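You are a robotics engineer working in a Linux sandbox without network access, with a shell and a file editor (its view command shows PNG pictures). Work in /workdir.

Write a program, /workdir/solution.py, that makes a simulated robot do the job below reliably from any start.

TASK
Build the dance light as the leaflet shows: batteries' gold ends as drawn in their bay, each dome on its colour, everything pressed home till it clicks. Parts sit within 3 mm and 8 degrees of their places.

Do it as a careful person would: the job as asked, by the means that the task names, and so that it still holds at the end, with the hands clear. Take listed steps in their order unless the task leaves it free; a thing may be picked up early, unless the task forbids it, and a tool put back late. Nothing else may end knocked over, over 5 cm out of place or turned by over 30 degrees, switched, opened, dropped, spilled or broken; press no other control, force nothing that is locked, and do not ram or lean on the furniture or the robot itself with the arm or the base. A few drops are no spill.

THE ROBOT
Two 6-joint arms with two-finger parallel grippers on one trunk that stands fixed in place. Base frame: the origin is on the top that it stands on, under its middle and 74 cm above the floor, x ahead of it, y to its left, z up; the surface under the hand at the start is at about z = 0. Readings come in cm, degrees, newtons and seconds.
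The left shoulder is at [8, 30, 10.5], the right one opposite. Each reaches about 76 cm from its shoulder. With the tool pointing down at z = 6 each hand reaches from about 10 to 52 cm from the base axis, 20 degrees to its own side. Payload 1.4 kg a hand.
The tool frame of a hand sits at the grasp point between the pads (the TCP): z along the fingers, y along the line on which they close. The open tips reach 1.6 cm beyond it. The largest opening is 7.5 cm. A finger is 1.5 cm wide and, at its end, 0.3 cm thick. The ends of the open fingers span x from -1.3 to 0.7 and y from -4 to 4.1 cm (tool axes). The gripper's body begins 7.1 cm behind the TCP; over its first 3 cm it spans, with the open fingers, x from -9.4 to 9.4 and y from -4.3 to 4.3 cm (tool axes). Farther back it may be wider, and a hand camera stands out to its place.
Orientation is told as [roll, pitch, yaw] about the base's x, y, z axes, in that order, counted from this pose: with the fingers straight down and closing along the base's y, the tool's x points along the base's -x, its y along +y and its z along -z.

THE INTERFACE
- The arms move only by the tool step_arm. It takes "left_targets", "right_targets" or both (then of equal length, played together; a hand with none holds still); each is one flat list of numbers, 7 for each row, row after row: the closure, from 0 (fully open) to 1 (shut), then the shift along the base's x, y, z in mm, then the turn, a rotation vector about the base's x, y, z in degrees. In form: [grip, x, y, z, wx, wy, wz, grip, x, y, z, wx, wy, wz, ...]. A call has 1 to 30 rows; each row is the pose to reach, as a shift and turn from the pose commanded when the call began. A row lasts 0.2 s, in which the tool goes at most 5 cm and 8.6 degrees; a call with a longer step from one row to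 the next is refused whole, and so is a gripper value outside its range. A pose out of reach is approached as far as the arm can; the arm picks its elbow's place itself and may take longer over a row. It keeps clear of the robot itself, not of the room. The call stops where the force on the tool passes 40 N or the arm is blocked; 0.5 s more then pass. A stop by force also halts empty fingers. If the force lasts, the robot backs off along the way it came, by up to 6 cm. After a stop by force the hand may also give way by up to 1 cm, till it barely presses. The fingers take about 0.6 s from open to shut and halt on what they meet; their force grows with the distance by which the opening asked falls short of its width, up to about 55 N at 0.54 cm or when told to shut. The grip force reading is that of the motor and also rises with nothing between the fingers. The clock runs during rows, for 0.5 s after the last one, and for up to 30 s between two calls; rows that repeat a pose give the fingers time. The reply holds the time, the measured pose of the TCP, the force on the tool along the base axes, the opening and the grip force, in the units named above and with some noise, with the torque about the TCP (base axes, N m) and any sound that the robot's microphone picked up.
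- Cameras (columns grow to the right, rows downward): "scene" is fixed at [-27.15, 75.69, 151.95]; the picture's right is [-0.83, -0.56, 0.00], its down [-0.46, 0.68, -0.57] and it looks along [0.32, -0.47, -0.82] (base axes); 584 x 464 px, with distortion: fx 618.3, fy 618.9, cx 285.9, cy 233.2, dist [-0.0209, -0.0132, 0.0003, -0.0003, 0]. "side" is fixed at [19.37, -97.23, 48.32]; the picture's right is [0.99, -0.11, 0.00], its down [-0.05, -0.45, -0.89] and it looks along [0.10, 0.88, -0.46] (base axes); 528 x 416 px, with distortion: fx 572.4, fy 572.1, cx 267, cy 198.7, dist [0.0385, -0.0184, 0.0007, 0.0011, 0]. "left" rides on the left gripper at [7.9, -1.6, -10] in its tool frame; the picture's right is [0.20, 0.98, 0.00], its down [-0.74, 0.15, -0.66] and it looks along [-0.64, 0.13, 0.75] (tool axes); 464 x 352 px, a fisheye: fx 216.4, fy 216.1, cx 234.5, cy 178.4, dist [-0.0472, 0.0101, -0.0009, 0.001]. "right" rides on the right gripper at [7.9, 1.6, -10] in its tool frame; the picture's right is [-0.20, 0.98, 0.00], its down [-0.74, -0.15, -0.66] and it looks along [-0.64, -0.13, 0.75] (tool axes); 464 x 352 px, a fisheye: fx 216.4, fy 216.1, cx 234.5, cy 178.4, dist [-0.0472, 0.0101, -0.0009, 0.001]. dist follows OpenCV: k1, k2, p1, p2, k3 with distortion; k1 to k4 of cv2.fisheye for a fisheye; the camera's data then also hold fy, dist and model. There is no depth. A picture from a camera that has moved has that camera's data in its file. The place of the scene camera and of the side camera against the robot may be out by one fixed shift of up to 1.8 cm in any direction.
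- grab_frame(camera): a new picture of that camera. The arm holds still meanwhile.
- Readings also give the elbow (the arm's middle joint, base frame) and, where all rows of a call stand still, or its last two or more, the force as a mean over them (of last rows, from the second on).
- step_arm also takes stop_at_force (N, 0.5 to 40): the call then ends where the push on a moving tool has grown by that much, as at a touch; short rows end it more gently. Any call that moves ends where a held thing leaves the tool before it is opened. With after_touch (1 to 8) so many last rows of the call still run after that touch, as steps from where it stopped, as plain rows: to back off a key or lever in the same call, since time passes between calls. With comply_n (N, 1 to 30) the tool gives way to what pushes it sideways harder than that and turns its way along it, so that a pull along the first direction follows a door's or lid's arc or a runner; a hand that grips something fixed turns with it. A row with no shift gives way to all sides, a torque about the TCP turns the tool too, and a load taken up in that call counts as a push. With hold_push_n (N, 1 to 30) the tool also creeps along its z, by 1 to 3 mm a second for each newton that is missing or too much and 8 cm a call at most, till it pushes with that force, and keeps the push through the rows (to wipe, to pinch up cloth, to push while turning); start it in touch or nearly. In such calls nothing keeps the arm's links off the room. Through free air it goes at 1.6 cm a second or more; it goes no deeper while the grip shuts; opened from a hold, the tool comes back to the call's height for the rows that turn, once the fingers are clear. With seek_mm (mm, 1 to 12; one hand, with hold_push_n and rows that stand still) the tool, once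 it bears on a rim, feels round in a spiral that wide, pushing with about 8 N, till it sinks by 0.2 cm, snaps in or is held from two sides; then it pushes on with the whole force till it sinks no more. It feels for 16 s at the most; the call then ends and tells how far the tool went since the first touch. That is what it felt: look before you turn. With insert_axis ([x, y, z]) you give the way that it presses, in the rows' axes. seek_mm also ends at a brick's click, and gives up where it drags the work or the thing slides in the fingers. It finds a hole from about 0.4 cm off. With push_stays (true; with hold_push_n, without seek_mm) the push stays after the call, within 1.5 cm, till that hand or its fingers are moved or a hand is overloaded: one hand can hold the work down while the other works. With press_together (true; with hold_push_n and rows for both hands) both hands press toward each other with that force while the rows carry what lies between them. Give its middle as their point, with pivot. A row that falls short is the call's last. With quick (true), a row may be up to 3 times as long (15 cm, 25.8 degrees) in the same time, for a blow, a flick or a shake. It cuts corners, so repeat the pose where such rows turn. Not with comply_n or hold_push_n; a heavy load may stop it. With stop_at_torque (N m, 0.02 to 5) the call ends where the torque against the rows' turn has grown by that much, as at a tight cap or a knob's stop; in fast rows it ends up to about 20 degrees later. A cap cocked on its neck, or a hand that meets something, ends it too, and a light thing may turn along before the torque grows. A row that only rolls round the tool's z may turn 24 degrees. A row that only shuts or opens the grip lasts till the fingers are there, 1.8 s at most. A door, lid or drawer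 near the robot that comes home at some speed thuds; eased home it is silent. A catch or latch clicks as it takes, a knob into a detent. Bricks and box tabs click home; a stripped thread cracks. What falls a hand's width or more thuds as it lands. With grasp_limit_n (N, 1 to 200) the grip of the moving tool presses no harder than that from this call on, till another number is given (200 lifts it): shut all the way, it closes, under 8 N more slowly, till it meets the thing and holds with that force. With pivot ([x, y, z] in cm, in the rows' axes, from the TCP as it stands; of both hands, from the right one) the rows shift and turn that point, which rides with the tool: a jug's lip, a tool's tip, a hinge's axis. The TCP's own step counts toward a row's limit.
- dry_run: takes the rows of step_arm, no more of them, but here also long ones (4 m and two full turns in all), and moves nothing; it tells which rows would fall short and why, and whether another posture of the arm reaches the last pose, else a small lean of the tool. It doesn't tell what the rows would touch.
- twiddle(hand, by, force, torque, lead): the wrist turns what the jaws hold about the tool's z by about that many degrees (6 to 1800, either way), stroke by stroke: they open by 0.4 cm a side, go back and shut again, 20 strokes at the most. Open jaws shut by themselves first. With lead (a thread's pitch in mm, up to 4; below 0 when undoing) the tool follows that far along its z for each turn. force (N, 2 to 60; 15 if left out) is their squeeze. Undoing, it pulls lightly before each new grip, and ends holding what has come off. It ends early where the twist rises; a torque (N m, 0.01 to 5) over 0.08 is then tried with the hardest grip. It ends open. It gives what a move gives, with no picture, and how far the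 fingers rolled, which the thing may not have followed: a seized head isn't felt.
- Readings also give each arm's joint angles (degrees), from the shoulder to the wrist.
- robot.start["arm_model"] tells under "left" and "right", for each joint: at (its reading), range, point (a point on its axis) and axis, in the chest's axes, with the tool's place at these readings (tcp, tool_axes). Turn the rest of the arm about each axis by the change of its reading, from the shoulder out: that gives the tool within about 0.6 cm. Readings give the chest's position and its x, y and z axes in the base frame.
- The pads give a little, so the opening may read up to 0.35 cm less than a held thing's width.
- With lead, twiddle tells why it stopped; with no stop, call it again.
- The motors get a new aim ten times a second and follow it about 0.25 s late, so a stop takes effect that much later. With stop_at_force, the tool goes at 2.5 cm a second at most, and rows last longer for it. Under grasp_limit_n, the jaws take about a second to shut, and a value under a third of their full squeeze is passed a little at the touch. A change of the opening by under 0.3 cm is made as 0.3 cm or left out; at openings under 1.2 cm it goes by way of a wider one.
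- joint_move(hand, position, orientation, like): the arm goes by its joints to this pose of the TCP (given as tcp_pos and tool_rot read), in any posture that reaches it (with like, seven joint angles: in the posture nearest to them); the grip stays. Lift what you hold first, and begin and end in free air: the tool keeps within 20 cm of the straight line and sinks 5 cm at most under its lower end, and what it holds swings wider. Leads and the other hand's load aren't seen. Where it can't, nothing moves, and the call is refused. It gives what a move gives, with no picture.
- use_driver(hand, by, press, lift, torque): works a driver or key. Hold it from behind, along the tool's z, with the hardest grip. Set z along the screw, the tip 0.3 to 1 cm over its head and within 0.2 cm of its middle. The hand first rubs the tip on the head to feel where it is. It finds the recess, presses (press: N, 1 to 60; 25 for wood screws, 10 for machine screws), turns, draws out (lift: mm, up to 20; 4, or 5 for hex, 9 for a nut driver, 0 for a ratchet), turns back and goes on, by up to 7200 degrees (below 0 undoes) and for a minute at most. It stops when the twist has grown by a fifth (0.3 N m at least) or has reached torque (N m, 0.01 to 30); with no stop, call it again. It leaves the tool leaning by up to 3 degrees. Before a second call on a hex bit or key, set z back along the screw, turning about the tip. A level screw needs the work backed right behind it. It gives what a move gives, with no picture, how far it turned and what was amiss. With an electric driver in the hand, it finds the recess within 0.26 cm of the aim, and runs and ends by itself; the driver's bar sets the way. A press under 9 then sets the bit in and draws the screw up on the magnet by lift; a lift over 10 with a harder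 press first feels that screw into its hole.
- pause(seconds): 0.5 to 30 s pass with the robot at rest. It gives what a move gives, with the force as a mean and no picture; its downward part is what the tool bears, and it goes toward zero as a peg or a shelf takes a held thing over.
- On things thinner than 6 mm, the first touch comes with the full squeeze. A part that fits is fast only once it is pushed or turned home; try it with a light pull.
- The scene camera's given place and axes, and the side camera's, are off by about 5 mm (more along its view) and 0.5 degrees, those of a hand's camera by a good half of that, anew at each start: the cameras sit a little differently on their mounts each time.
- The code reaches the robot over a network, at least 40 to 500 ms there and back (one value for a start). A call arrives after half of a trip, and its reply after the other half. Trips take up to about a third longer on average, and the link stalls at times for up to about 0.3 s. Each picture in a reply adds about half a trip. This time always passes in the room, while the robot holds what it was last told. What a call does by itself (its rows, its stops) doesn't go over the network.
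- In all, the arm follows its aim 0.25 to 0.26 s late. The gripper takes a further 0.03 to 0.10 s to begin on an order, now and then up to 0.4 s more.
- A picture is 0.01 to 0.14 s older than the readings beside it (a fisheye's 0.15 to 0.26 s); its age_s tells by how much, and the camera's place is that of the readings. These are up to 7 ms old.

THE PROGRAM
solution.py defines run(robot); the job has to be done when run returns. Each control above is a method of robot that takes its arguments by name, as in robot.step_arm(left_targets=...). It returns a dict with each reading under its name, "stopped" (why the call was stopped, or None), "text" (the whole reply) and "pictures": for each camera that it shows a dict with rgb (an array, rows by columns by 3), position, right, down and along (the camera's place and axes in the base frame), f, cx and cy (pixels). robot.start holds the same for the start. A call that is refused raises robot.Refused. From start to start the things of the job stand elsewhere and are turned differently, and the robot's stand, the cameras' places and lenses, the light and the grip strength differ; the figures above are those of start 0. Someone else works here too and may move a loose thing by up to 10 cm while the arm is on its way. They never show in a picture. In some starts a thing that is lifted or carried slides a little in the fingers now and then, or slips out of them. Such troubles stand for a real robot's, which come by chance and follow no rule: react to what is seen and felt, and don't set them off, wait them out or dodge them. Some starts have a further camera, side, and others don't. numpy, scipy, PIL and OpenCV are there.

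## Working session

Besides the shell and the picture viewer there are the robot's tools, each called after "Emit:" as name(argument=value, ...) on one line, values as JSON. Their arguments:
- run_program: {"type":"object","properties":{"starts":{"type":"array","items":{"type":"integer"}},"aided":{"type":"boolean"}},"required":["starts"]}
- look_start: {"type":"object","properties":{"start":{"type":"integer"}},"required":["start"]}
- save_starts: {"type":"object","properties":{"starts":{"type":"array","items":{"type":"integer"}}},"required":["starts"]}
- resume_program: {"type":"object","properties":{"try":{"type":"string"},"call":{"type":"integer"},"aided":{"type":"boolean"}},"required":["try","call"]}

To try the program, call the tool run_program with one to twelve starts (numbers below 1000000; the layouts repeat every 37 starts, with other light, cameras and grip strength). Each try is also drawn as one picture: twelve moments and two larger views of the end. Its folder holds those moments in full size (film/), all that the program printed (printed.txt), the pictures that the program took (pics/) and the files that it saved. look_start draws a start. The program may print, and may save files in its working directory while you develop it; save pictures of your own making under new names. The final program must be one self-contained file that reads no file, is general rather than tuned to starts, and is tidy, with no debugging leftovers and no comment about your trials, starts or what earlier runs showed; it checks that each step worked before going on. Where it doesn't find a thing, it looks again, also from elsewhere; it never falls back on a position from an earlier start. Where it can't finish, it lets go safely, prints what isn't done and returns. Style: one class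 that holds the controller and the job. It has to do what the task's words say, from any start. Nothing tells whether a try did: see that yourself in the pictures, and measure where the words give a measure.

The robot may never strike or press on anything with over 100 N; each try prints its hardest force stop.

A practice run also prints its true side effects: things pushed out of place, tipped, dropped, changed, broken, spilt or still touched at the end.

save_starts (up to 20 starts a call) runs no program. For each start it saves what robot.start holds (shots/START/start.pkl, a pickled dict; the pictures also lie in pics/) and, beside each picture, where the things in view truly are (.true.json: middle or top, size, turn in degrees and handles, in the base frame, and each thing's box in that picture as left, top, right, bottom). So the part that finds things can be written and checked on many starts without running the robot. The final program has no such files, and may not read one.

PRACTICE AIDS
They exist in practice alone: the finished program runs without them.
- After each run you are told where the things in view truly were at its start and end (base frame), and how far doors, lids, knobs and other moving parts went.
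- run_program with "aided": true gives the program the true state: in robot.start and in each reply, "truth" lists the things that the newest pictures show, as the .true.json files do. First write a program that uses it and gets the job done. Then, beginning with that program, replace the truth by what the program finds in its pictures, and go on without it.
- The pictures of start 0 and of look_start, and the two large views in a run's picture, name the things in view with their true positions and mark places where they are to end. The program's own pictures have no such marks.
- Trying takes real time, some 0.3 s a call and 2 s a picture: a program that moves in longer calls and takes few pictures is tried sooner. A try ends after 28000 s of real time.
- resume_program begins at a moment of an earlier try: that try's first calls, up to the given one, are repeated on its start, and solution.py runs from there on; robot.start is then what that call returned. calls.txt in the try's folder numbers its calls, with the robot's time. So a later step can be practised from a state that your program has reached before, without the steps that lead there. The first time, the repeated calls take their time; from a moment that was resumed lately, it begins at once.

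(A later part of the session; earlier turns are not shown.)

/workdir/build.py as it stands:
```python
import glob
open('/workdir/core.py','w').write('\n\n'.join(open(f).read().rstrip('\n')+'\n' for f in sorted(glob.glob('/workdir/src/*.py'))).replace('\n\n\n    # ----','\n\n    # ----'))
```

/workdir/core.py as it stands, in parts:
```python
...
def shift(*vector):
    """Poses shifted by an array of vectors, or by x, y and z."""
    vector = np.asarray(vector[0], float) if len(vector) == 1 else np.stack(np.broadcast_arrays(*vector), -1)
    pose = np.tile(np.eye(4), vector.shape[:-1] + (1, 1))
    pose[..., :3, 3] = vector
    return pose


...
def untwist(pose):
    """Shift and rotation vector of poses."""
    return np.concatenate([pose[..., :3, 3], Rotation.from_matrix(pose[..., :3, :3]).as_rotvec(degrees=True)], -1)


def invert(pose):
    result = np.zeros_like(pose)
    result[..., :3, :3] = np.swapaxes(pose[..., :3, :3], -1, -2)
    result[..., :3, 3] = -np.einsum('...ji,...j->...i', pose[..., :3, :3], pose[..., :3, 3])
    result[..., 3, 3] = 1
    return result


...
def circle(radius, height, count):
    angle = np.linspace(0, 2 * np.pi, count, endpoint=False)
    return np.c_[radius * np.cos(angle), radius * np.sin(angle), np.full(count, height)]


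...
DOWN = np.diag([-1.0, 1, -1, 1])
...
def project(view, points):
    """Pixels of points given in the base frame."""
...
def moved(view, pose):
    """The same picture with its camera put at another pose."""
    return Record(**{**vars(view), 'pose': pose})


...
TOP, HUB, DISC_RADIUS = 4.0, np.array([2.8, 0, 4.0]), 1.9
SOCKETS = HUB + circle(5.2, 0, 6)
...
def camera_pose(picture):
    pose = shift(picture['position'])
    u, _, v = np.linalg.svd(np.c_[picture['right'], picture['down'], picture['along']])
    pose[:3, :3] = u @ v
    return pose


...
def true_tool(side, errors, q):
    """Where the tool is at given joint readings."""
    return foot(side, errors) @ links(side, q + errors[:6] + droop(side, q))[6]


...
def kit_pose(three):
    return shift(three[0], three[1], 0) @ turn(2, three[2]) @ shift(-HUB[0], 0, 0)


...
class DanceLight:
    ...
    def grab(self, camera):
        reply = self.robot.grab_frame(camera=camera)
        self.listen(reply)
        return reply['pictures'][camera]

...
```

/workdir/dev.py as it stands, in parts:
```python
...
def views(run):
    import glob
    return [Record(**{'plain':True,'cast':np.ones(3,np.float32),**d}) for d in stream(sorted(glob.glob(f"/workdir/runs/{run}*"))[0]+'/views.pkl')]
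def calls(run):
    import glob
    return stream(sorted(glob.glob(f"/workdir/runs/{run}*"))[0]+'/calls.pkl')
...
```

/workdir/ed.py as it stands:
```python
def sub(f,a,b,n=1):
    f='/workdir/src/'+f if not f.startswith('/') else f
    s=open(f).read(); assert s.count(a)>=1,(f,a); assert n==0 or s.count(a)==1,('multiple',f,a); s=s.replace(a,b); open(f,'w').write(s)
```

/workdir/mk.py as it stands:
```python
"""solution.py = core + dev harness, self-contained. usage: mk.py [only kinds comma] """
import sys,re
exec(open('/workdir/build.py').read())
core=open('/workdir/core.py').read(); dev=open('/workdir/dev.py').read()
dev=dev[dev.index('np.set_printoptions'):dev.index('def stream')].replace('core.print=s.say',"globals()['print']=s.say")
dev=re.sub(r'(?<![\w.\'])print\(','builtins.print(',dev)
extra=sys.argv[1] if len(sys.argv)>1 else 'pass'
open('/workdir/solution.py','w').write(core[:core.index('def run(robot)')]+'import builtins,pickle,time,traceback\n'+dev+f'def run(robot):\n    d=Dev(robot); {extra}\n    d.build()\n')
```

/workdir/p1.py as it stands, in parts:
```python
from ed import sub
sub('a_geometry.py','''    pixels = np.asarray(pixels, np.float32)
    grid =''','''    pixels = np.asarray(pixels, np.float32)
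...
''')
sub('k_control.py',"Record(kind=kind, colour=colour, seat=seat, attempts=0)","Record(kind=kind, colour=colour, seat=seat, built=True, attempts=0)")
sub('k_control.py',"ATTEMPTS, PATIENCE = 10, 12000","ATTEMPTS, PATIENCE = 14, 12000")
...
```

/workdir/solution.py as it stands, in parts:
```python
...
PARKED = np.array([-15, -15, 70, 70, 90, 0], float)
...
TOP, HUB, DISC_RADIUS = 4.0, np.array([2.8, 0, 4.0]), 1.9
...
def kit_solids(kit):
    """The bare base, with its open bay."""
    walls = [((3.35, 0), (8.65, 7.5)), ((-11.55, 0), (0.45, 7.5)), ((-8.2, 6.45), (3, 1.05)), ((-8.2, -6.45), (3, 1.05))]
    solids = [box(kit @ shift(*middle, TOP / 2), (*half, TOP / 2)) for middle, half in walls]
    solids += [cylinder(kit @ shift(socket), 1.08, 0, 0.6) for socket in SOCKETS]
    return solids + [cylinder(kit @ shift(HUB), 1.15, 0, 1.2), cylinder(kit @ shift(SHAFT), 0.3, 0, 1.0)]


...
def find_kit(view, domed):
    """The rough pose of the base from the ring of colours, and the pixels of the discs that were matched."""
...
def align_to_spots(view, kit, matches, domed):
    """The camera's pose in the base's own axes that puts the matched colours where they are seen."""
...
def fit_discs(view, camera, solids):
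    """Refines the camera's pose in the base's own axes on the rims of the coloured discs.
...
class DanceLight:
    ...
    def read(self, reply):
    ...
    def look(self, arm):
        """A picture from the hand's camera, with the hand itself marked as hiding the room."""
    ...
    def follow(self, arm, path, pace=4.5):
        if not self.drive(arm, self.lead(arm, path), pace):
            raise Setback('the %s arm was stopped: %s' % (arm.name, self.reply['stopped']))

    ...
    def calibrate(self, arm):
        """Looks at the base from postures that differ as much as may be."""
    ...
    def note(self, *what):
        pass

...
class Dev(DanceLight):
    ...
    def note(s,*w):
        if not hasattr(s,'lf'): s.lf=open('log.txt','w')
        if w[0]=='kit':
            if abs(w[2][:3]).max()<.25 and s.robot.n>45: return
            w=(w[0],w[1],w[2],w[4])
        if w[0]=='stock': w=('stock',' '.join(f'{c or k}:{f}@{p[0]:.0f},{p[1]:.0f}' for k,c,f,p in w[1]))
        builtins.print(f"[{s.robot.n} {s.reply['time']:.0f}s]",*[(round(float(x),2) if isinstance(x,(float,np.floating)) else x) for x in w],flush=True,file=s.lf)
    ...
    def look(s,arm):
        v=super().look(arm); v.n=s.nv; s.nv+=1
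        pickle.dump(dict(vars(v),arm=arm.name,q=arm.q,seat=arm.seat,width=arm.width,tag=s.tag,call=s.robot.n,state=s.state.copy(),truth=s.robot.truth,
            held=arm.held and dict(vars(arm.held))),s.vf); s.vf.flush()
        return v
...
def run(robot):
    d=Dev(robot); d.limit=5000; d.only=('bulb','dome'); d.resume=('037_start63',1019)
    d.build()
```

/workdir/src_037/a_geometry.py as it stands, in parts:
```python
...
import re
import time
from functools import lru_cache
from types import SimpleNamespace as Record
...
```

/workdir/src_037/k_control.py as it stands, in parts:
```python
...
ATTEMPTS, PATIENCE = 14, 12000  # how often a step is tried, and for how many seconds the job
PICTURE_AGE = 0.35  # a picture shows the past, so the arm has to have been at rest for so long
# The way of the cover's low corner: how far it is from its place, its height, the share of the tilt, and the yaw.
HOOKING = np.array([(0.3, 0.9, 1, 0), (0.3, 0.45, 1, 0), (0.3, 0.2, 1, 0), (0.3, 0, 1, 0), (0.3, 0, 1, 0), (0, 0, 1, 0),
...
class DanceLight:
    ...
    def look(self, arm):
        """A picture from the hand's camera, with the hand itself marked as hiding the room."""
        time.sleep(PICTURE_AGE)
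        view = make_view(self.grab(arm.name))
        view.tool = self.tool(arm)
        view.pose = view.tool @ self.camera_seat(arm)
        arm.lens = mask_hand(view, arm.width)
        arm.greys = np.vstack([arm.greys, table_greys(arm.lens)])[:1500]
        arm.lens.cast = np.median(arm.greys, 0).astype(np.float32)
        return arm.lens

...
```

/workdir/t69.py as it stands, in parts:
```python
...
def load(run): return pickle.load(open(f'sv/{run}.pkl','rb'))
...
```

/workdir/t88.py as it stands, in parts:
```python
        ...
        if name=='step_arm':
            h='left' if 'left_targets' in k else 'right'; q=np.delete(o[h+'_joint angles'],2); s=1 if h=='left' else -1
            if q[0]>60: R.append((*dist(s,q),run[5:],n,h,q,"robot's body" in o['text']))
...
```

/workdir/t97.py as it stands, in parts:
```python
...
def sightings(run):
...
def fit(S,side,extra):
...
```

```bash
cd /workdir; export OMP_NUM_THREADS=1 OPENBLAS_NUM_THREADS=1; cat > t84.py <<'E'
from t97 import *
# pooled: residual as joint-2 equivalent against the shoulder torque
out=[]
for s in (61,62,63,64,65,66,67,68,69,70,71,72):
    run=f'037_start{s}'
    S=sightings(run)
    for side in (1,-1):
        r,m,Q,T=fit(S,side,lambda p,Q,T:0)
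        if T[:,1].min()<0.5:
            r2,m2,_,_=fit(S,side,lambda p,Q,T:p[:6]*[0,1,0,0,0,0]*(T[:,1:2]<0))
            print(s,side,len(Q),'minT %.2f at J2 %.0f'%(T[:,1].min(),Q[T[:,1].argmin(),1]),(T[:,1]<0).sum(),'cost %.0f -> %.0f'%(r.cost,r2.cost),'flip %.2f'%r2.x[21],np.abs(m).max(0),np.abs(m2).max(0),flush=True)
        else: print(s,side,len(Q),'cost %.0f'%r.cost,np.abs(m).max(0),flush=True)
E
time python3 t84.py
```

```text
61 1 32 minT -1.26 at J2 -52 1 cost 75 -> 74 flip -0.25 [0.14 0.1  0.18 0.53 0.55 0.21] [0.13 0.1  0.09 0.52 0.56 0.21]
61 -1 14 cost 35 [0.11 0.08 0.1  0.5  0.37 0.16]
62 1 14 cost 43 [0.16 0.14 0.07 0.64 0.44 0.19]
62 -1 29 minT 0.20 at J2 -42 0 cost 108 -> 108 flip 0.00 [0.1  0.23 0.13 0.75 0.76 0.49] [0.1  0.23 0.13 0.75 0.76 0.49]
63 1 39 minT -1.76 at J2 -58 7 cost 394 -> 388 flip -0.30 [0.56 0.46 0.47 2.   1.09 2.44] [0.56 0.42 0.41 1.8  1.06 2.44]
63 -1 14 cost 31 [0.05 0.12 0.06 0.61 0.49 0.21]
64 1 29 minT -1.81 at J2 -54 5 cost 201 -> 194 flip -0.31 [0.36 0.31 0.38 1.78 0.87 1.5 ] [0.36 0.28 0.31 1.61 0.8  1.51]
64 -1 17 cost 42 [0.06 0.08 0.1  0.45 0.72 0.26]
65 1 28 cost 61 [0.09 0.12 0.1  0.64 0.8  0.29]
65 -1 10 cost 24 [0.13 0.07 0.06 0.34 0.54 0.11]
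66 1 23 cost 58 [0.19 0.07 0.08 0.72 0.66 0.25]
66 -1 18 minT 0.47 at J2 -40 0 cost 59 -> 59 flip 0.00 [0.09 0.09 0.08 0.69 0.7  0.37] [0.09 0.09 0.08 0.69 0.7  0.37]
67 1 18 cost 48 [0.08 0.13 0.07 0.54 0.58 0.2 ]
67 -1 15 cost 41 [0.1  0.09 0.18 0.58 0.19 0.17]
68 1 20 minT -0.11 at J2 -43 1 cost 41 -> 39 flip 0.19 [0.05 0.12 0.07 0.59 0.38 0.2 ] [0.05 0.12 0.08 0.58 0.37 0.19]
68 -1 18 minT 0.13 at J2 -43 0 cost 44 -> 44 flip 0.00 [0.06 0.09 0.1  0.39 0.77 0.39] [0.06 0.09 0.1  0.39 0.77 0.39]
69 1 27 cost 72 [0.14 0.17 0.08 0.48 1.01 0.23]
69 -1 9 cost 20 [0.06 0.08 0.08 0.48 0.39 0.22]
70 1 33 minT -1.43 at J2 -54 1 cost 85 -> 79 flip -0.44 [0.11 0.07 0.23 0.82 0.65 0.3 ] [0.11 0.07 0.12 0.85 0.64 0.3 ]
70 -1 9 cost 24 [0.05 0.13 0.06 0.27 0.53 0.24]
71 1 24 minT -1.23 at J2 -51 1 cost 76 -> 70 flip -0.38 [0.09 0.14 0.17 0.78 0.81 0.17] [0.09 0.14 0.13 0.8  0.79 0.18]
71 -1 15 cost 23 [0.05 0.06 0.05 0.41 0.65 0.15]
72 1 29 minT 0.05 at J2 -41 0 cost 66 -> 66 flip 0.00 [0.1  0.14 0.08 0.93 0.69 0.31] [0.1  0.14 0.08 0.93 0.69 0.31]
72 -1 14 cost 25 [0.07 0.07 0.08 0.48 0.66 0.12]
real	3m14.694s
user	3m4.900s
sys	0m4.995s
```

```bash
cd /workdir; export OMP_NUM_THREADS=1 OPENBLAS_NUM_THREADS=1; cat > t84.py <<'E'
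from t97 import *
for s in (63,64):
    run=f'037_start{s}'
    S=sightings(run); r,m,Q,T=fit(S,1,lambda p,Q,T:0); SS=[x for x in S if x.side==1]
    print(s,r.x[:17])
    for x,a,q,t in zip(SS,m,Q,T):
        if x.call<40 or np.abs(a[3:]).max()>.7: print(x.call,a,q.round(0),t[1:5].round(1),np.sqrt(np.diag(x.spread))[3:])
E
python3 t84.py
```

```text
63 [ 0.   -1.2   0.04  5.21 -2.2  -1.59  0.    0.   -0.34  0.76  0.02  0.25  0.17  0.   -0.05 -0.32 -0.32]
4 [-0.01 -0.01 -0.04 -0.01  0.84 -0.12] [ 24.   2. 102.  61.  61.  37.] [5.6 5.3 0.3 0.2] [0.34 0.42 0.08]
6 [ 0.07  0.04  0.01  0.35 -0.13 -0.09] [65. -1. 90. 81. 97. 14.] [ 4.8  5.   0.2 -0.1] [0.25 0.24 0.07]
8 [-0.08  0.08  0.06 -0.19  0.24 -0.44] [ 50. -34. 123.  64.  79. -27.] [0.7 5.4 0.6 0.1] [0.17 0.16 0.1 ]
10 [-0.36 -0.27 -0.29 -1.69 -0.09 -0.14] [ 90. -58. 135.  59. 102. -53.] [-1.8  5.4  1.  -0.1] [0.17 0.17 0.1 ]
12 [-0.03 -0.01  0.02 -0.68  1.09 -2.44] [ 70.  -7.  97.  82.  84. -82.] [4.  5.  0.2 0. ] [0.25 0.25 0.08]
14 [-0.04 -0.46 -0.47 -2.    0.81 -0.81] [  42.  -54.  135.   66.   64. -107.] [-1.5  5.3  0.7  0.2] [0.17 0.16 0.11]
17 [-0.2  -0.16  0.01  0.17  0.02  0.01] [ 69. -44. 124.  68. 105.  65.] [-0.6  5.3  0.7 -0.1] [0.19 0.18 0.1 ]
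19 [ 0.07 -0.07  0.04 -0.18  0.74 -0.08] [ 12. -37. 131.  78.  64.  78.] [-0.   5.1  0.2  0.2] [0.26 0.26 0.06]
433 [-0.25  0.07  0.11  0.92 -0.4   1.16] [  83.  -40.  131.   79.  116. -100.] [-0.3  5.1  0.2 -0.2] [0.34 0.29 0.09]
485 [-0.08 -0.01  0.03  0.06  0.82  0.28] [ -6. -17. 132.  81.  53.  26.] [ 2.1  4.5 -0.3  0.3] [0.28 0.25 0.09]
503 [-0.03 -0.06  0.09  0.1   0.73  0.18] [  1. -26. 136.  73.  53.  66.] [ 1.2  4.9 -0.1  0.3] [0.26 0.25 0.07]
550 [ 0.17 -0.07 -0.01  0.04 -0.9   0.05] [ 69.   9.  86.  80.  96. -29.] [ 6.3  5.   0.1 -0. ] [0.24 0.24 0.06]
578 [-0.04  0.17 -0.03  0.72  0.23 -0.06] [ 32.  -3.  98.  79.  65. -22.] [4.6 5.  0.1 0.2] [0.24 0.22 0.09]
64 [-0.   -0.9  -0.12 -4.25  1.11  0.32 -0.   -0.    0.12  0.6  -0.24 -0.32 -0.12  0.54 -0.37  0.08  0.14]
4 [ 0.01  0.01  0.03 -0.15  0.6  -0.03] [ 23.   2. 101.  63.  61.  36.] [5.6 5.3 0.3 0.2] [0.34 0.63 0.07]
6 [-0.    0.04  0.03  0.24  0.2  -0.11] [ 56.  -7. 107.  75.  99.  30.] [ 4.   5.1  0.1 -0.1] [0.17 0.17 0.06]
8 [-0.    0.01 -0.02 -0.36  0.16 -0.25] [ 49. -41. 122.  69.  82. -17.] [-0.3  5.2  0.7  0.1] [0.18 0.17 0.11]
10 [-0.14 -0.03 -0.08  0.26  0.28  0.02] [ 91. -42. 126.  78. 103. -81.] [-0.6  5.1  0.4 -0.1] [0.24 0.23 0.08]
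12 [ 0.03 -0.31 -0.38 -1.78  0.24 -0.29] [ 49. -54. 131.  75.  71. -95.] [-1.8  5.   0.7  0.1] [0.2  0.19 0.11]
14 [-0.36 -0.28  0.02 -0.44 -0.02  1.5 ] [ 32. -16. 117.  80.  52. -96.] [ 2.6  4.9 -0.   0.3] [0.15 0.15 0.09]
17 [-0.01  0.    0.02  0.31 -0.28  0.04] [ 82. -37. 121.  83. 118.  82.] [-0.1  5.   0.3 -0.2] [0.19 0.17 0.13]
19 [ 0.11 -0.07 -0.22 -0.94  0.29 -0.09] [ 32. -46. 128.  84.  80. 105.] [-1.1  4.9  0.3  0.1] [0.25 0.27 0.06]
187 [-0.09  0.    0.07  0.01  0.87 -0.17] [ 52. -34. 118.  81.  95.  75.] [ 0.3  5.   0.4 -0. ] [0.23 0.24 0.09]
```

```bash
cd /workdir; export OMP_NUM_THREADS=1 OPENBLAS_NUM_THREADS=1; ls runs/037_start63/pics | head -12; cat > t84.py <<'E'
from dev import *
C=calls('037_start63')
for n,name,k,o in C[8:15]:
    print(n,name,o['time'],o.get('left_joint angles'),o['stopped'],o['text'][-150:].replace('\n',' | ') if name=='grab_frame' else len(k.get('left_targets',[]))//7)
print(C[9][3].keys())
E
python3 t84.py
```

```text
000_left.json
000_left.png
000_right.json
000_right.png
000_scene.json
000_scene.png
000_side.json
000_side.png
005_left.json
005_left.png
007_left.json
007_left.png
9 step_arm 18.6 [89.9, -58.0, 0.0, 134.8, 58.9, 102.4, -53.1] None 8Traceback (most recent call last):
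  File "/workdir/t84.py", line 4, in <module>
    print(n,name,o['time'],o.get('left_joint angles'),o['stopped'],o['text'][-150:].replace('\n',' | ') if name=='grab_frame' else len(k.get('left_targets',[]))//7)
                 ~^^^^^^^^
KeyError: 'time'
```

```bash
cd /workdir; export OMP_NUM_THREADS=1 OPENBLAS_NUM_THREADS=1; cat > t84.py <<'E'
from dev import *
import glob
C=calls('037_start63'); print(C[9][3])
V=views('037_start63')
fs=sorted(glob.glob('runs/037_start63/pics/*_left.json'))[1:10]
for f,v in zip(fs,[v for v in V if v.arm=='left']):
    j=json.load(open(f)); P=camera_pose(j); o=[c for c in C if c[0]==v.call-1][0][3]
    pose=shift(o['left_tcp_pos']); pose[:3,:3]=Rotation.from_euler('xyz',o['left_tool_rot'],degrees=True).as_matrix()
    print(f[-14:],v.call,untwist(invert(pose@DOWN@v.seat)@P),j.get('age_s'),o['left_ft_force'],o['left_torque'])
E
python3 t84.py
```

```text
{'stopped': None, 'text': 'taken', 'taken': ''}
/005_left.json 4 [-0.03  0.01 -0.03 -0.09  0.   -0.11] 0.207 [-0.5, 1.5, 1.0] [0.06, -0.06, -0.02]
/007_left.json 6 [ 0.03 -0.01 -0.02 -0.11 -0.12 -0.22] 0.195 [-0.6, 0.3, -2.5] [-0.03, 0.0, 0.0]
/010_left.json 8 [-0.02 -0.06 -0.07 -0.07 -0.03 -0.15] 0.215 [0.5, -1.2, 1.8] [0.06, 0.01, 0.02]
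/012_left.json 10 [ 0.02 -0.05 -0.06 -0.16 -0.06 -0.19] 0.226 [1.0, 1.2, -0.4] [0.04, -0.01, -0.03]
/015_left.json 12 [-0.02  0.03  0.02 -0.47 -0.13 -0.5 ] 0.223 [0.6, 2.9, -2.4] [-0.07, 0.03, -0.04]
/017_left.json 14 [-0.01 -0.05 -0.02 -0.3   0.18 -0.21] 0.196 [-0.8, -0.5, 0.6] [0.07, 0.02, 0.09]
/021_left.json 17 [ 0.03 -0.   -0.02 -0.18 -0.02  0.04] 0.197 [-1.6, -0.3, 1.1] [0.02, 0.03, 0.01]
/024_left.json 19 [-0.03  0.   -0.03 -0.14  0.03 -0.12] 0.212 [-0.5, -0.2, -0.4] [0.06, -0.06, -0.01]
/054_left.json 43 [-0.04 -0.   -0.03 -0.24  0.08 -0.03] 0.199 [-1.4, -3.6, -2.7] [0.06, 0.02, -0.03]
```

```bash
cd /workdir; export OMP_NUM_THREADS=1 OPENBLAS_NUM_THREADS=1; cat runs/037_start63/pics/015_left.json | tr -d ' \n' | cut -c1-400; echo; head -12 runs/037_start63/calls.txt | cut -c1-100; cat > t84.py <<'E'
from dev import *
import glob
for s in range(61,73):
    run=f'037_start{s}'; C=calls(run)
    V=[]
    with open(f'runs/{run}/views.pkl','rb') as f:
        for _ in range(60): V.append(Record(**pickle.load(f)))
    D=[]
    for arm in ('left','right'):
        fs=sorted(glob.glob(f'runs/{run}/pics/*_{arm}.json'))[1:]
        for f,v in zip(fs,[v for v in V if v.arm==arm]):
            j=json.load(open(f)); P=camera_pose(j); o=[c for c in C if c[0]<v.call and c[1]!='grab_frame'][-1][3]
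            pose=shift(o[arm+'_tcp_pos']); pose[:3,:3]=Rotation.from_euler('xyz',o[arm+'_tool_rot'],degrees=True).as_matrix()
            D.append(untwist(invert(pose@DOWN@v.seat)@P))
    D=np.array(D)
    # latency: two moves in a row
    L=[b[3]['time']-a[3]['time']-0.5-0.2*len(b[2].get('left_targets',b[2].get('right_targets',[])))/7 for a,b in zip(C,C[1:]) if a[1]==b[1]=='step_arm']
    print(s,'lat %.2f'%np.percentile(L,20),'mean',D.mean(0),'sd',D.std(0),'max',np.abs(D).max(0))
E
python3 t84.py
```

```text
{"position":[24.16,13.04,27.23],"right":[0.6528,-0.7511,0.0989],"down":[-0.5325,-0.3621,0.7651],"along":[-0.5389,-0.552,-0.6363],"f":216.4,"cx":234.5,"cy":178.4,"fy":216.1,"dist":[-0.0472,0.0101,-0.0009,0.001],"model":"fisheye","age_s":0.223}

1 2.3 s step_arm
2 4.7 s step_arm
3 7.5 s step_arm
4 8.1 s grab_frame
5 11.6 s step_arm
6 12.2 s grab_frame
7 14.6 s step_arm
8 15.2 s grab_frame
9 18.6 s step_arm
10 19.2 s grab_frame
11 21.6 s step_arm
12 22.2 s grab_frame
61 lat 0.40 mean [ 0.22 -0.46  0.04 -0.48 -0.09  1.15] sd [1.21 2.93 2.59 7.53 4.7  7.62] max [ 9.02 22.45 15.2  51.44 27.67 58.52]
62 lat 0.30 mean [ 0.1   1.51 -1.75  6.19 -4.15  5.79] sd [ 8.84  9.89  7.17 17.63 39.17 53.4 ] max [ 29.1   32.41  22.99  61.85 133.51 160.17]
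63 lat 0.20 mean [-1.74  2.6   2.89 -3.99  5.37 -6.52] sd [11.11  9.75  7.83 17.74 37.52 44.19] max [ 43.65  33.55  27.66  62.49 136.42 121.29]
64 lat 0.10 mean [-1.56  5.01  3.42  1.53  0.25 -5.11] sd [16.16 12.13 10.51 17.72 41.5  58.49] max [ 46.98  43.51  32.32  47.64 107.87 156.65]
65 lat 0.50 mean [ 0.   -0.04  0.01  0.04 -0.03  0.03] sd [0.05 0.03 0.03 0.09 0.1  0.07] max [0.18 0.13 0.1  0.32 0.38 0.22]
66 lat 0.40 mean [-0.88  1.35  0.94 -0.31 -8.29 -6.39] sd [12.63  6.87  6.84 22.19 31.26 48.85] max [ 40.03  20.58  19.14  93.37 106.25 166.49]
67 lat 0.10 mean [-5.1   0.53  2.38  0.06 -5.64  7.73] sd [12.51 12.12 11.95 17.54 43.66 51.63] max [ 35.89  34.14  41.41  70.98 111.21 158.29]
68 lat 0.20 mean [-1.16  2.82  1.59 -2.66 -9.35  7.9 ] sd [13.26  9.48  6.76 24.59 35.03 43.1 ] max [ 41.9   45.09  21.   103.71  99.14 154.58]
69 lat 0.40 mean [ 0.01 -0.04 -0.    0.07 -0.04 -0.04] sd [0.04 0.04 0.04 0.08 0.08 0.07] max [0.1  0.2  0.15 0.26 0.22 0.23]
70 lat 0.40 mean [-4.4   2.51 -0.38  0.91  1.07  7.21] sd [13.03  8.71  6.72 15.96 33.87 73.28] max [ 33.97  29.49  32.17  42.55 125.94 176.62]
71 lat 0.10 mean [ -1.35   4.59   1.28   3.86   9.8  -22.23] sd [15.34  9.79  7.64 13.85 35.35 73.  ] max [ 52.13  28.3   23.59  50.86 115.1  174.04]
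72 lat 0.10 mean [-1.    3.11  0.48  1.96  1.16 -0.15] sd [10.41  9.47  7.97 16.6  34.57 59.35] max [ 31.87  31.45  35.02  46.89  85.49 164.58]
```

```bash
cd /workdir; export OMP_NUM_THREADS=1 OPENBLAS_NUM_THREADS=1; cat > t84.py <<'E'
from t97 import *
ims=[]
for s,cs in ((63,(10,12,14)),(64,(12,14,19))):
    run=f'037_start{s}'; S={x.call:x for x in sightings(run)}; row=[]
    with open(f'runs/{run}/views.pkl','rb') as f:
        V={v.call:v for v in [Record(**pickle.load(f)) for _ in range(10)]}
    for c in cs:
        v=V[c]; im=v.rgb.copy(); pts=np.vstack([k+circle(DISC_RADIUS,0,24) for k in SOCKETS])
        for u in project(moved(v,S[c].camera),pts): im[int(round(u[1])),int(round(u[0]))]=(255,255,255)
        row.append(im)
    ims.append(np.hstack(row))
cv2.imwrite('v/a.png',np.vstack(ims)[...,::-1])
E
python3 t84.py
```

```text
(no output)
```

View /workdir/v/a.png

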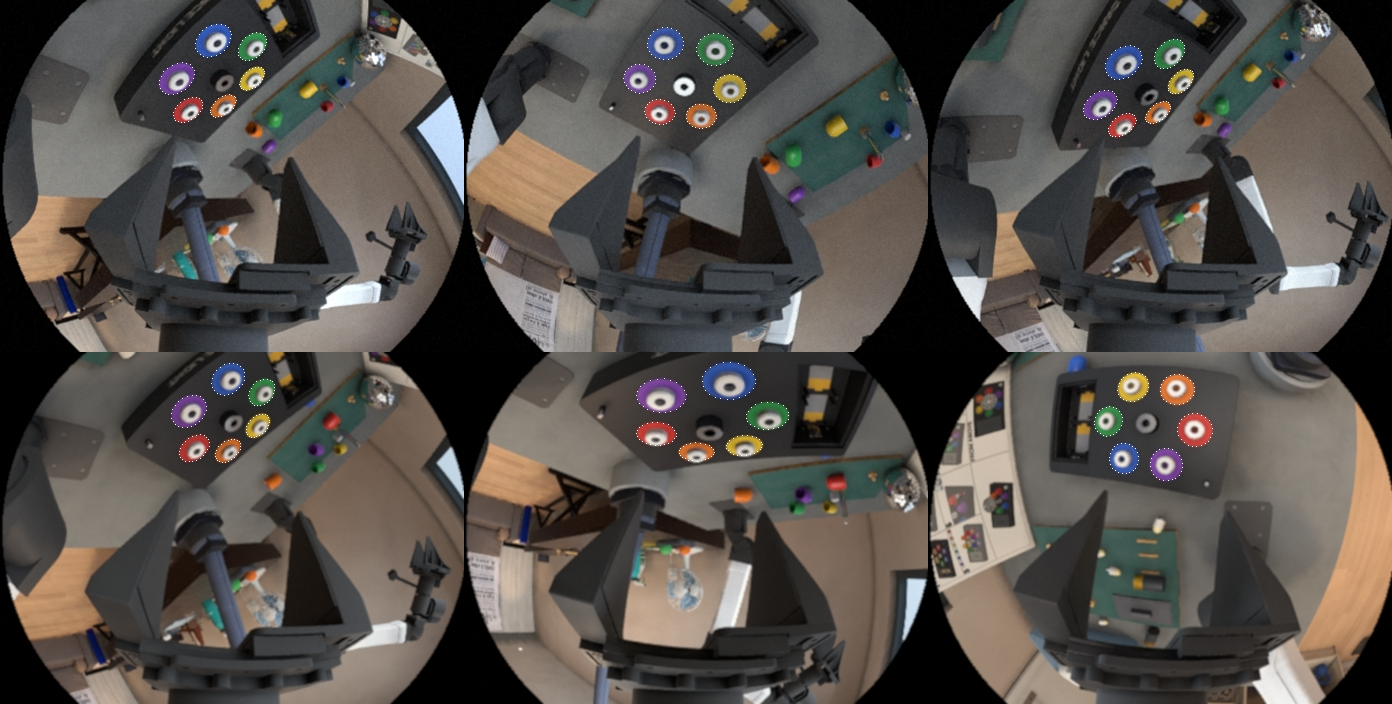

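```bash
cd /workdir; cat > x1.txt <<'E'
class X1(Dev):
    def sight_kit(s,arm,view):
        def cam(v):
            kit,m=find_kit(v,[])
            if kit is None: return None
            f=fit_discs(v,align_to_spots(v,kit,m,[]),kit_solids(np.eye(4))[4:]); return f and f[0]
        a=cam(view); q=arm.motors.copy(); r=super().sight_kit(arm,view)
        s.read(s.robot.pause(seconds=2)); b=cam(s.look(arm))
        if a is not None and b is not None: s.note('again',q.round(0),arm.motors-q,untwist(shift(-HUB)@b@invert(a)@shift(HUB)),arm.command-arm.motors)
        return r
def run(robot):
    d=X1(robot)
    for arm in d.arms: d.follow(arm,[PARKED])
    d.calibrate(d.arms[0])
E
python3 mk.py; python3 - <<'E'
s=open('/workdir/solution.py').read(); open('/workdir/solution.py','w').write(s[:s.index('def run(robot)')]+open('/workdir/x1.txt').read())
E
```

```text
(no output)
```

Emit:
run_program(starts=[63,64])

```text
start 63: the program ran to its end; ended at 73 s after 36 calls; force stops 0; side effects: none; picture: runs/039_start63/film.png
truly, at the start (base frame, cm): dance light base middle [19.9, 9.3, 2.6], turned -177.0 degrees; battery middle [20.5, 33.2, 2.1], turned -90.0 degrees; battery middle [20.5, 27.6, 2.1], turned -90.0 degrees; battery cover middle [22.1, 46.5, 1.5], turned -92.0 degrees; led bulb middle [26.1, 28.2, 1.5], turned 111.0 degrees; led bulb middle [46.0, 43.3, 0.8], turned -59.0 degrees; led bulb middle [39.1, 23.0, 0.7], turned -130.0 degrees; led bulb middle [36.5, 40.7, 1.5], turned -134.0 degrees; led bulb middle [30.1, 40.3, 1.5], turned -139.0 degrees; led bulb middle [30.5, 26.5, 1.5], turned -114.0 degrees; red dome middle [33.1, -28.8, 2.2], turned -123.0 degrees; orange dome middle [14.2, -12.6, 1.4], turned 5.0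 degrees; yellow dome middle [27.9, -12.3, 2.2], turned 93.0 degrees; green dome middle [19.1, -12.3, 2.2], turned -29.0 degrees; blue dome middle [39.4, -22.8, 2.2], turned -150.0 degrees; purple dome middle [13.4, -25.4, 1.4], turned 105.0 degrees
truly, at the end (base frame, cm): dance light base middle [19.9, 9.3, 2.6], turned -177.0 degrees; battery middle [20.5, 33.2, 2.1], turned -90.0 degrees; battery middle [20.5, 27.6, 2.1], turned -90.0 degrees; battery cover middle [22.1, 46.5, 1.5], turned -92.0 degrees; led bulb middle [26.1, 28.2, 1.5], turned 111.0 degrees; led bulb middle [46.0, 43.3, 0.8], turned -59.0 degrees; led bulb middle [39.1, 23.0, 0.7], turned -130.0 degrees; led bulb middle [36.5, 40.7, 1.5], turned -134.0 degrees; led bulb middle [30.1, 40.3, 1.5], turned -139.0 degrees; led bulb middle [30.5, 26.5, 1.5], turned -114.0 degrees; red dome middle [33.1, -28.8, 2.2], turned -123.0 degrees; orange dome middle [14.2, -12.6, 1.4], turned 5.0 degrees; yellow dome middle [27.9, -12.3, 2.2], turned 93.0 degrees; green dome middle [19.1, -12.3, 2.2], turned -29.0 degrees; blue dome middle [39.4, -22.8, 2.2], turned -150.0 degrees; purple dome middle [13.4, -25.4, 1.4], turned 105.0 degrees

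start 64: the program ran to its end; ended at 69 s after 37 calls; force stops 0; side effects: none; picture: runs/039_start64/film.png
truly, at the start (base frame, cm): dance light base middle [20.5, 9.2, 2.6], turned 168.0 degrees; battery middle [20.5, 33.2, 2.1], turned -90.0 degrees; battery middle [22.0, 48.9, 1.3], turned -18.0 degrees; battery cover middle [23.0, 41.0, 1.7], turned -90.0 degrees; led bulb middle [18.4, 23.5, 0.9], turned -47.0 degrees; led bulb middle [37.3, 40.2, 1.5], turned 131.0 degrees; led bulb middle [33.5, 47.6, 0.7], turned 105.0 degrees; led bulb middle [26.8, 31.9, 1.5], turned 82.0 degrees; led bulb middle [28.9, 28.6, 1.5], turned 105.0 degrees; led bulb middle [44.5, 35.8, 1.5], turned 110.0 degrees; red dome middle [31.1, -12.8, 2.2], turned 93.0 degrees; orange dome middle [13.0, -15.2, 1.4], turned 71.0 degrees; yellow dome middle [31.7, -28.9, 2.2], turned -131.0 degrees; green dome middle [23.2, -26.5, 2.2], turned -129.0 degrees; blue dome middle [28.9, -2.0, 1.4], turned -9.0 degrees; purple dome middle [25.1, -18.1, 2.2], turned 31.0 degrees
truly, at the end (base frame, cm): dance light base middle [20.5, 9.2, 2.6], turned 168.0 degrees; battery middle [20.5, 33.2, 2.1], turned -90.0 degrees; battery middle [22.0, 48.9, 1.3], turned -18.0 degrees; battery cover middle [23.0, 41.0, 1.7], turned -90.0 degrees; led bulb middle [18.4, 23.5, 0.9], turned -47.0 degrees; led bulb middle [37.3, 40.2, 1.5], turned 131.0 degrees; led bulb middle [33.5, 47.6, 0.7], turned 105.0 degrees; led bulb middle [26.8, 31.9, 1.5], turned 82.0 degrees; led bulb middle [28.9, 28.6, 1.5], turned 105.0 degrees; led bulb middle [44.5, 35.8, 1.5], turned 110.0 degrees; red dome middle [31.1, -12.8, 2.2], turned 93.0 degrees; orange dome middle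 [13.0, -15.2, 1.4], turned 71.0 degrees; yellow dome middle [31.7, -28.9, 2.2], turned -131.0 degrees; green dome middle [23.2, -26.5, 2.2], turned -129.0 degrees; blue dome middle [28.9, -2.0, 1.4], turned -9.0 degrees; purple dome middle [25.1, -18.1, 2.2], turned 31.0 degrees
```

```bash
cd /workdir; cp fallback_037.py solution.py; cat runs/039_start63/log.txt runs/039_start64/log.txt | cut -c1-200
```

```text
[4 8s] kit left [ -12.3     7.76   -0.96    6.88   -0.07 -175.77] [  15.81    7.54 -174.93]
[6 12s] again [ 24.   2. 101.  62.  62.  37.] [0.2  0.04 0.05 0.   0.05 0.09] [ 0.03  0.   -0.02  0.03  0.04 -0.01] [-0.43  0.54  0.24  0.19 -1.05 -0.38]
[8 16s] kit left [ 0.45  0.47 -0.23  1.98  0.51  0.43] [  14.95    8.71 -177.81]
[10 20s] again [65. -2. 90. 81. 97. 14.] [ 0.06 -0.03 -0.02 -0.04  0.04  0.06] [-0.01  0.03  0.03  0.04 -0.14 -0.06] [ 0.23 -0.92 -0.01  0.25  0.24 -0.2 ]
[12 23s] kit left [-0.   -0.08  0.   -0.73  0.15 -0.22] [  14.9     8.82 -177.92]
[14 28s] again [ 24. -46. 131.  62.  64.   7.] [ 0.02 -0.04  0.06 -0.03  0.01  0.02] [ 0.01 -0.   -0.02 -0.02 -0.    0.02] [ 0.24 -0.54  0.44 -0.55 -0.27  0.18]
[16 30s] kit left [-0.27  0.02 -0.05 -0.76  0.02  0.36] [  15.17    8.91 -177.29]
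[18 35s] again [ 68. -43. 125.  68. 105.  64.] [ 0.29 -0.64 -0.08  0.06  0.19  0.12] [-0.02  0.04  0.13  0.19  0.12  0.  ] [-0.02  0.07 -0.72  0.05  0.07 -0.1 ]
[20 39s] kit left [ 0.17  0.32  0.39  1.18 -0.62 -0.06] [  15.15    8.74 -176.81]
[22 44s] again [ 13. -30. 128.  83.  62. 100.] [-0.09 -0.08  0.01  0.01 -0.    0.12] [-0.01  0.    0.01 -0.04  0.02  0.03] [-0.13  0.51 -0.23  0.47 -0.43  0.24]
[26 54s] kit left [-0.24 -0.32 -0.29 -1.41 -0.42  0.73] [  15.57    8.89 -175.68]
[28 58s] again [ 89. -58. 134.  59. 101. -52.] [-0.97 -0.18  0.07  0.05 -0.42 -1.31] [-0.   -0.04 -0.03 -0.16  0.02  0.04] [-0.1  -0.33  1.25 -0.14 -0.56 -0.57]
[30 61s] kit left [ 0.04  0.15 -0.03  0.02  1.97 -3.55] [  15.33    8.7  -180.18]
[32 65s] again [ 69.  -7.  97.  82.  84. -82.] [ 0.41  0.07 -0.21 -0.04  0.47  0.27] [-0.17 -0.03  0.06 -1.    2.28 -2.53] [ 0.36  0.87 -0.91  0.33  0.7   0.95]
[34 68s] kit left [-0.19 -0.53 -0.4  -1.52  0.59  2.3 ] [  15.26    8.8  -178.34]
[36 72s] again [  43.  -54.  135.   65.   65. -107.] [-0.63 -0.13  0.09 -0.01 -0.81 -0.27] [ 0.03  0.02 -0.01  0.03 -0.19 -0.04] [-0.07 -0.25  0.74 -0.79 -1.01 -0.78]
[4 7s] kit left [-13.51  11.04   1.     7.34   0.44 167.49] [ 18.6   11.12 166.46]
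[6 11s] again [ 23.   2. 101.  63.  61.  36.] [-0.02  0.1  -0.    0.04 -0.08 -0.11] [ 0.04  0.01 -0.02  0.02 -0.09 -0.04] [ 0.41  0.52  0.43 -0.47 -0.38  0.41]
[8 14s] kit left [-0.36 -0.28 -0.22 -1.42 -0.85 -0.1 ] [ 19.29  10.28 168.08]
[10 18s] again [ 57. -32. 127.  59.  96.  14.] [ 0.01  0.04  0.02  0.03 -0.02  0.02] [ 0.03 -0.02 -0.03 -0.1  -0.    0.  ] [ 0.55 -0.26  0.39  0.51  0.68  0.04]
[12 21s] kit left [ 0.09 -0.14 -0.12 -0.05 -0.16 -0.18] [ 19.27  10.19 168.  ]
[14 25s] again [ 14. -20. 116.  79.  58. -21.] [-0.11  0.18 -0.16  0.02 -0.05 -0.24] [-0.03  0.    0.01 -0.05 -0.05 -0.03] [-0.13  0.49 -0.9   0.57 -0.55 -0.51]
[16 28s] kit left [-0.36  0.12  0.05  0.48 -0.35 -0.03] [ 19.4    9.96 168.86]
[18 32s] again [ 59.  -3. 102.  76.  80. -44.] [ 0.08  0.03 -0.07  0.03  0.15  0.09] [-0.02  0.03  0.02  0.02  0.03 -0.04] [ 0.38  0.53 -0.83 -0.11  0.64 -0.2 ]
[22 40s] kit left [ 0.09 -0.09 -0.13 -0.02 -0.12  0.55] [ 19.31   9.99 168.71]
[24 44s] again [113. -37. 128.  77. 123. -26.] [ 0.02  0.09  0.01  0.01 -0.05 -0.2 ] [-0.   -0.02 -0.01 -0.04  0.13 -0.02] [ 0.08 -0.11  0.72  0.05  0.51 -0.5 ]
[26 46s] kit left [ 0.22 -0.49 -0.62 -1.94 -0.58 -0.47] [ 19.5    9.58 167.3 ]
[28 50s] again [  43.  -52.  131.   76.   69. -106.] [-0.2  -0.27  0.03 -0.17 -0.07  0.01] [ 0.   -0.01 -0.02 -0.01  0.03  0.01] [ 0.01 -0.35  0.48 -0.57 -0.2  -0.21]
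[31 57s] kit left [ 0.38  0.23 -0.01 -0.12 -0.83  0.74] [ 19.29   9.65 167.99]
[33 61s] again [ 82. -36. 121.  83. 119.  83.] [ 0.03 -0.01  0.11 -0.02 -0.   -0.03] [ 0.01 -0.02 -0.02 -0.04  0.02 -0.04] [0.09 0.41 0.4  0.38 0.5  0.24]
[35 64s] kit left [ 0.14  0.23  0.05 -0.46 -0.31 -0.13] [ 19.41   9.59 168.3 ]
[37 68s] again [ 32. -46. 128.  84.  80. 106.] [-0.09  0.1   0.01  0.   -0.05 -0.1 ] [-0.   -0.01 -0.01 -0.06  0.03  0.02] [-0.82 -0.31  0.58 -0.62 -0.79 -0.19]
```

```bash
cd /workdir; export OMP_NUM_THREADS=1 OPENBLAS_NUM_THREADS=1; cat > t84.py <<'E'
from dev import *
V={v.call:v for v in views('039_start63')}
a,b=V[30].rgb,V[32].rgb
d=np.clip(128+2*(a.astype(int)-b),0,255).astype(np.uint8)
cv2.imwrite('v/a.png',np.hstack([a,b,d])[...,::-1])
for n,name,k,o in calls('039_start63')[26:32]:
    print(n,name,o.get('time'),o.get('left_joint angles'),len(k.get('left_targets',[]))//7,o['text'][:0])
print(calls('039_start63')[28][3]['text'][:900])
E
python3 t84.py; sed -n 26,33p runs/039_start63/calls.txt
```

```text
27 pause 58.1 [88.3, -57.7, 0.0, 133.7, 59.4, 100.8, -53.5] 0 
28 grab_frame None None 0 
29 step_arm 60.9 [69.5, -7.0, 0.0, 96.7, 82.0, 83.9, -81.8] 5 
30 grab_frame None None 0 
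31 pause 65.2 [69.9, -6.9, 0.0, 96.5, 81.9, 84.4, -81.6] 0 
32 grab_frame None None 0 
time: 60.9
left_tcp_pos: [17.57, 6.39, 18.6]
left_tool_rot: [7.4, -7.2, -152.2]
left_ft_force: [0.3, 2.5, -2.0]
left_torque: [-0.01, 0.0, -0.01]
left_gripper_width: 7.49
left_grip_force: 0.0
left_joint angles: [69.5, -7.0, 0.0, 96.7, 82.0, 83.9, -81.8]
left_elbow: [5.59, 31.11, 36.7]
right_tcp_pos: [33.82, -37.98, 38.32]
right_tool_rot: [-0.6, -56.2, -15.3]
right_ft_force: [-0.3, 0.4, 0.8]
right_torque: [0.02, 0.02, -0.03]
right_gripper_width: 7.49
right_grip_force: 0.0
right_joint angles: [-15.9, -14.8, 0.0, 68.5, 70.1, 90.2, -0.3]
right_elbow: [1.41, -28.69, 35.99]
left joints allow a turn about the tool's z of: [30.0, -210.0]
chest position: [-0.0, 0.01, 10.51]
chest axes: [[1.0, 0.0, 0.0], [0.0, 1.0, 0.0], [0.0, 0.0, 1.0]]
26 54.2 s grab_frame
27 58.1 s pause
28 58.7 s grab_frame
29 60.9 s step_arm
30 61.4 s grab_frame
31 65.2 s pause
32 65.9 s grab_frame
33 68.0 s step_arm
```

View /workdir/v/a.png

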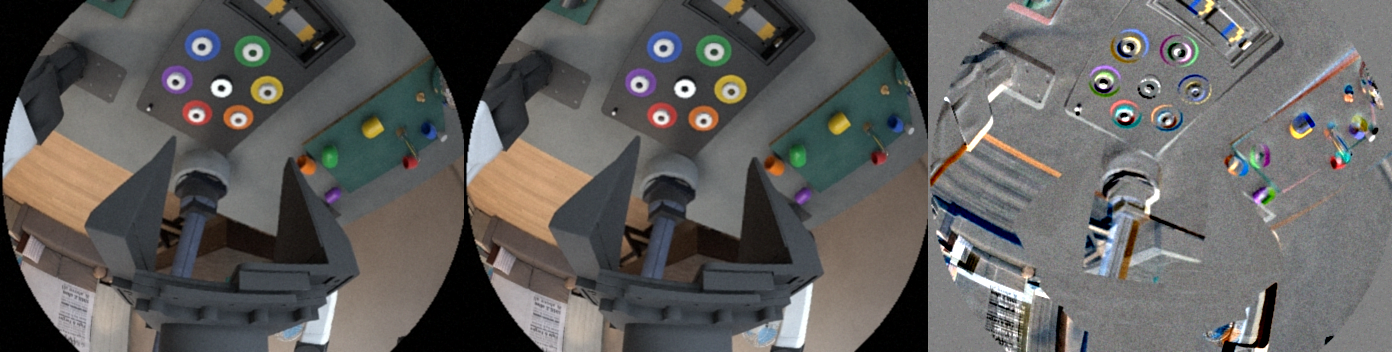

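```bash
cd /workdir; export OMP_NUM_THREADS=1 OPENBLAS_NUM_THREADS=1; cat > t84.py <<'E'
from dev import *
V={v.call:v for v in views('039_start63')}
v=V[32]; q0=V[28].q; q1=v.q; e=v.state[:17]; K=kit_pose(v.state[34:])
cam=lambda q: invert(K)@true_tool(1,e,q)@v.seat
for s in (.03,.06,.1): print(s,untwist(shift(-HUB)@cam(q1)@invert(cam(q1+s*(q0-q1)))@shift(HUB)))
E
python3 t84.py; grep -n "age_s" -r runs/039_start63/pics/*.json | head -0; python3 - <<'E'
import json,glob
for f in sorted(glob.glob('/workdir/runs/039_start63/pics/*.json'))[4:]:
    print(f[-14:],json.load(open(f))['age_s'],end='; ')
E
```

```text
0.03 [-0.02  0.07 -0.1  -0.77 -0.75 -0.32]
0.06 [-0.03  0.14 -0.2  -1.57 -1.47 -0.65]
0.1 [-0.04  0.21 -0.32 -2.66 -2.4  -1.11]
/005_left.json 0.224; /007_left.json 0.213; /010_left.json 0.214; /013_left.json 0.21; /015_left.json 0.209; /018_left.json 0.198; /020_left.json 0.207; /023_left.json 0.226; /025_left.json 0.199; /028_left.json 0.211; /033_left.json 0.195; /036_left.json 0.218; /038_left.json 0.2; /041_left.json 0.206; /043_left.json 0.201; /046_left.json 0.207; 
```

```bash
cd /workdir; python3 - <<'E'
from ed import sub
sub('k_control.py',"        time.sleep(PICTURE_AGE)\n","        self.read(self.robot.pause(seconds=0.5))  # a picture shows the past, so the arm has to have been at rest\n")
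sub('k_control.py',"PICTURE_AGE = 0.35  # a picture shows the past, so the arm has to have been at rest for so long\n","")
sub('a_geometry.py',"import time\n","")
E
grep -n "time\." src/*.py; python3 mk.py; python3 - <<'E'
s=open('/workdir/solution.py').read(); open('/workdir/solution.py','w').write(s[:s.index('def run(robot)')]+open('/workdir/x1.txt').read())
E
```

```text
(no output)
```

Emit:
run_program(starts=[63,64])

```text
start 63: the program ran to its end; ended at 85 s after 51 calls; force stops 0; side effects: none; picture: runs/040_start63/film.png
truly, at the start (base frame, cm): dance light base middle [19.9, 9.3, 2.6], turned -177.0 degrees; battery middle [20.5, 33.2, 2.1], turned -90.0 degrees; battery middle [20.5, 27.6, 2.1], turned -90.0 degrees; battery cover middle [22.1, 46.5, 1.5], turned -92.0 degrees; led bulb middle [26.1, 28.2, 1.5], turned 111.0 degrees; led bulb middle [46.0, 43.3, 0.8], turned -59.0 degrees; led bulb middle [39.1, 23.0, 0.7], turned -130.0 degrees; led bulb middle [36.5, 40.7, 1.5], turned -134.0 degrees; led bulb middle [30.1, 40.3, 1.5], turned -139.0 degrees; led bulb middle [30.5, 26.5, 1.5], turned -114.0 degrees; red dome middle [33.1, -28.8, 2.2], turned -123.0 degrees; orange dome middle [14.2, -12.6, 1.4], turned 5.0 degrees; yellow dome middle [27.9, -12.3, 2.2], turned 93.0 degrees; green dome middle [19.1, -12.3, 2.2], turned -29.0 degrees; blue dome middle [39.4, -22.8, 2.2], turned -150.0 degrees; purple dome middle [13.4, -25.4, 1.4], turned 105.0 degrees
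truly, at the end (base frame, cm): dance light base middle [19.9, 9.3, 2.6], turned -177.0 degrees; battery middle [20.5, 33.2, 2.1], turned -90.0 degrees; battery middle [20.5, 27.6, 2.1], turned -90.0 degrees; battery cover middle [22.1, 46.5, 1.5], turned -92.0 degrees; led bulb middle [26.1, 28.2, 1.5], turned 111.0 degrees; led bulb middle [46.0, 43.3, 0.8], turned -59.0 degrees; led bulb middle [39.1, 23.0, 0.7], turned -130.0 degrees; led bulb middle [36.5, 40.7, 1.5], turned -134.0 degrees; led bulb middle [30.1, 40.3, 1.5], turned -139.0 degrees; led bulb middle [30.5, 26.5, 1.5], turned -114.0 degrees; red dome middle [33.1, -28.8, 2.2], turned -123.0 degrees; orange dome middle [14.2, -12.6, 1.4], turned 5.0 degrees; yellow dome middle [27.9, -12.3, 2.2], turned 93.0 degrees; green dome middle [19.1, -12.3, 2.2], turned -29.0 degrees; blue dome middle [39.4, -22.8, 2.2], turned -150.0 degrees; purple dome middle [13.4, -25.4, 1.4], turned 105.0 degrees

start 64: the program ran to its end; ended at 81 s after 55 calls; force stops 0; side effects: none; picture: runs/040_start64/film.png
truly, at the start (base frame, cm): dance light base middle [20.5, 9.2, 2.6], turned 168.0 degrees; battery middle [20.5, 33.2, 2.1], turned -90.0 degrees; battery middle [22.0, 48.9, 1.3], turned -18.0 degrees; battery cover middle [23.0, 41.0, 1.7], turned -90.0 degrees; led bulb middle [18.4, 23.5, 0.9], turned -47.0 degrees; led bulb middle [37.3, 40.2, 1.5], turned 131.0 degrees; led bulb middle [33.5, 47.6, 0.7], turned 105.0 degrees; led bulb middle [26.8, 31.9, 1.5], turned 82.0 degrees; led bulb middle [28.9, 28.6, 1.5], turned 105.0 degrees; led bulb middle [44.5, 35.8, 1.5], turned 110.0 degrees; red dome middle [31.1, -12.8, 2.2], turned 93.0 degrees; orange dome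 middle [13.0, -15.2, 1.4], turned 71.0 degrees; yellow dome middle [31.7, -28.9, 2.2], turned -131.0 degrees; green dome middle [23.2, -26.5, 2.2], turned -129.0 degrees; blue dome middle [28.9, -2.0, 1.4], turned -9.0 degrees; purple dome middle [25.1, -18.1, 2.2], turned 31.0 degrees
truly, at the end (base frame, cm): dance light base middle [20.5, 9.2, 2.6], turned 168.0 degrees; battery middle [20.5, 33.2, 2.1], turned -90.0 degrees; battery middle [22.0, 48.9, 1.3], turned -18.0 degrees; battery cover middle [23.0, 41.0, 1.7], turned -90.0 degrees; led bulb middle [18.4, 23.5, 0.9], turned -47.0 degrees; led bulb middle [37.3, 40.2, 1.5], turned 131.0 degrees; led bulb middle [33.5, 47.6, 0.7], turned 105.0 degrees; led bulb middle [26.8, 31.9, 1.5], turned 82.0 degrees; led bulb middle [28.9, 28.6, 1.5], turned 105.0 degrees; led bulb middle [44.5, 35.8, 1.5], turned 110.0 degrees; red dome middle [31.1, -12.8, 2.2], turned 93.0 degrees; orange dome middle [13.0, -15.2, 1.4], turned 71.0 degrees; yellow dome middle [31.7, -28.9, 2.2], turned -131.0 degrees; green dome middle [23.2, -26.5, 2.2], turned -129.0 degrees; blue dome middle [28.9, -2.0, 1.4], turned -9.0 degrees; purple dome middle [25.1, -18.1, 2.2], turned 31.0 degrees
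```

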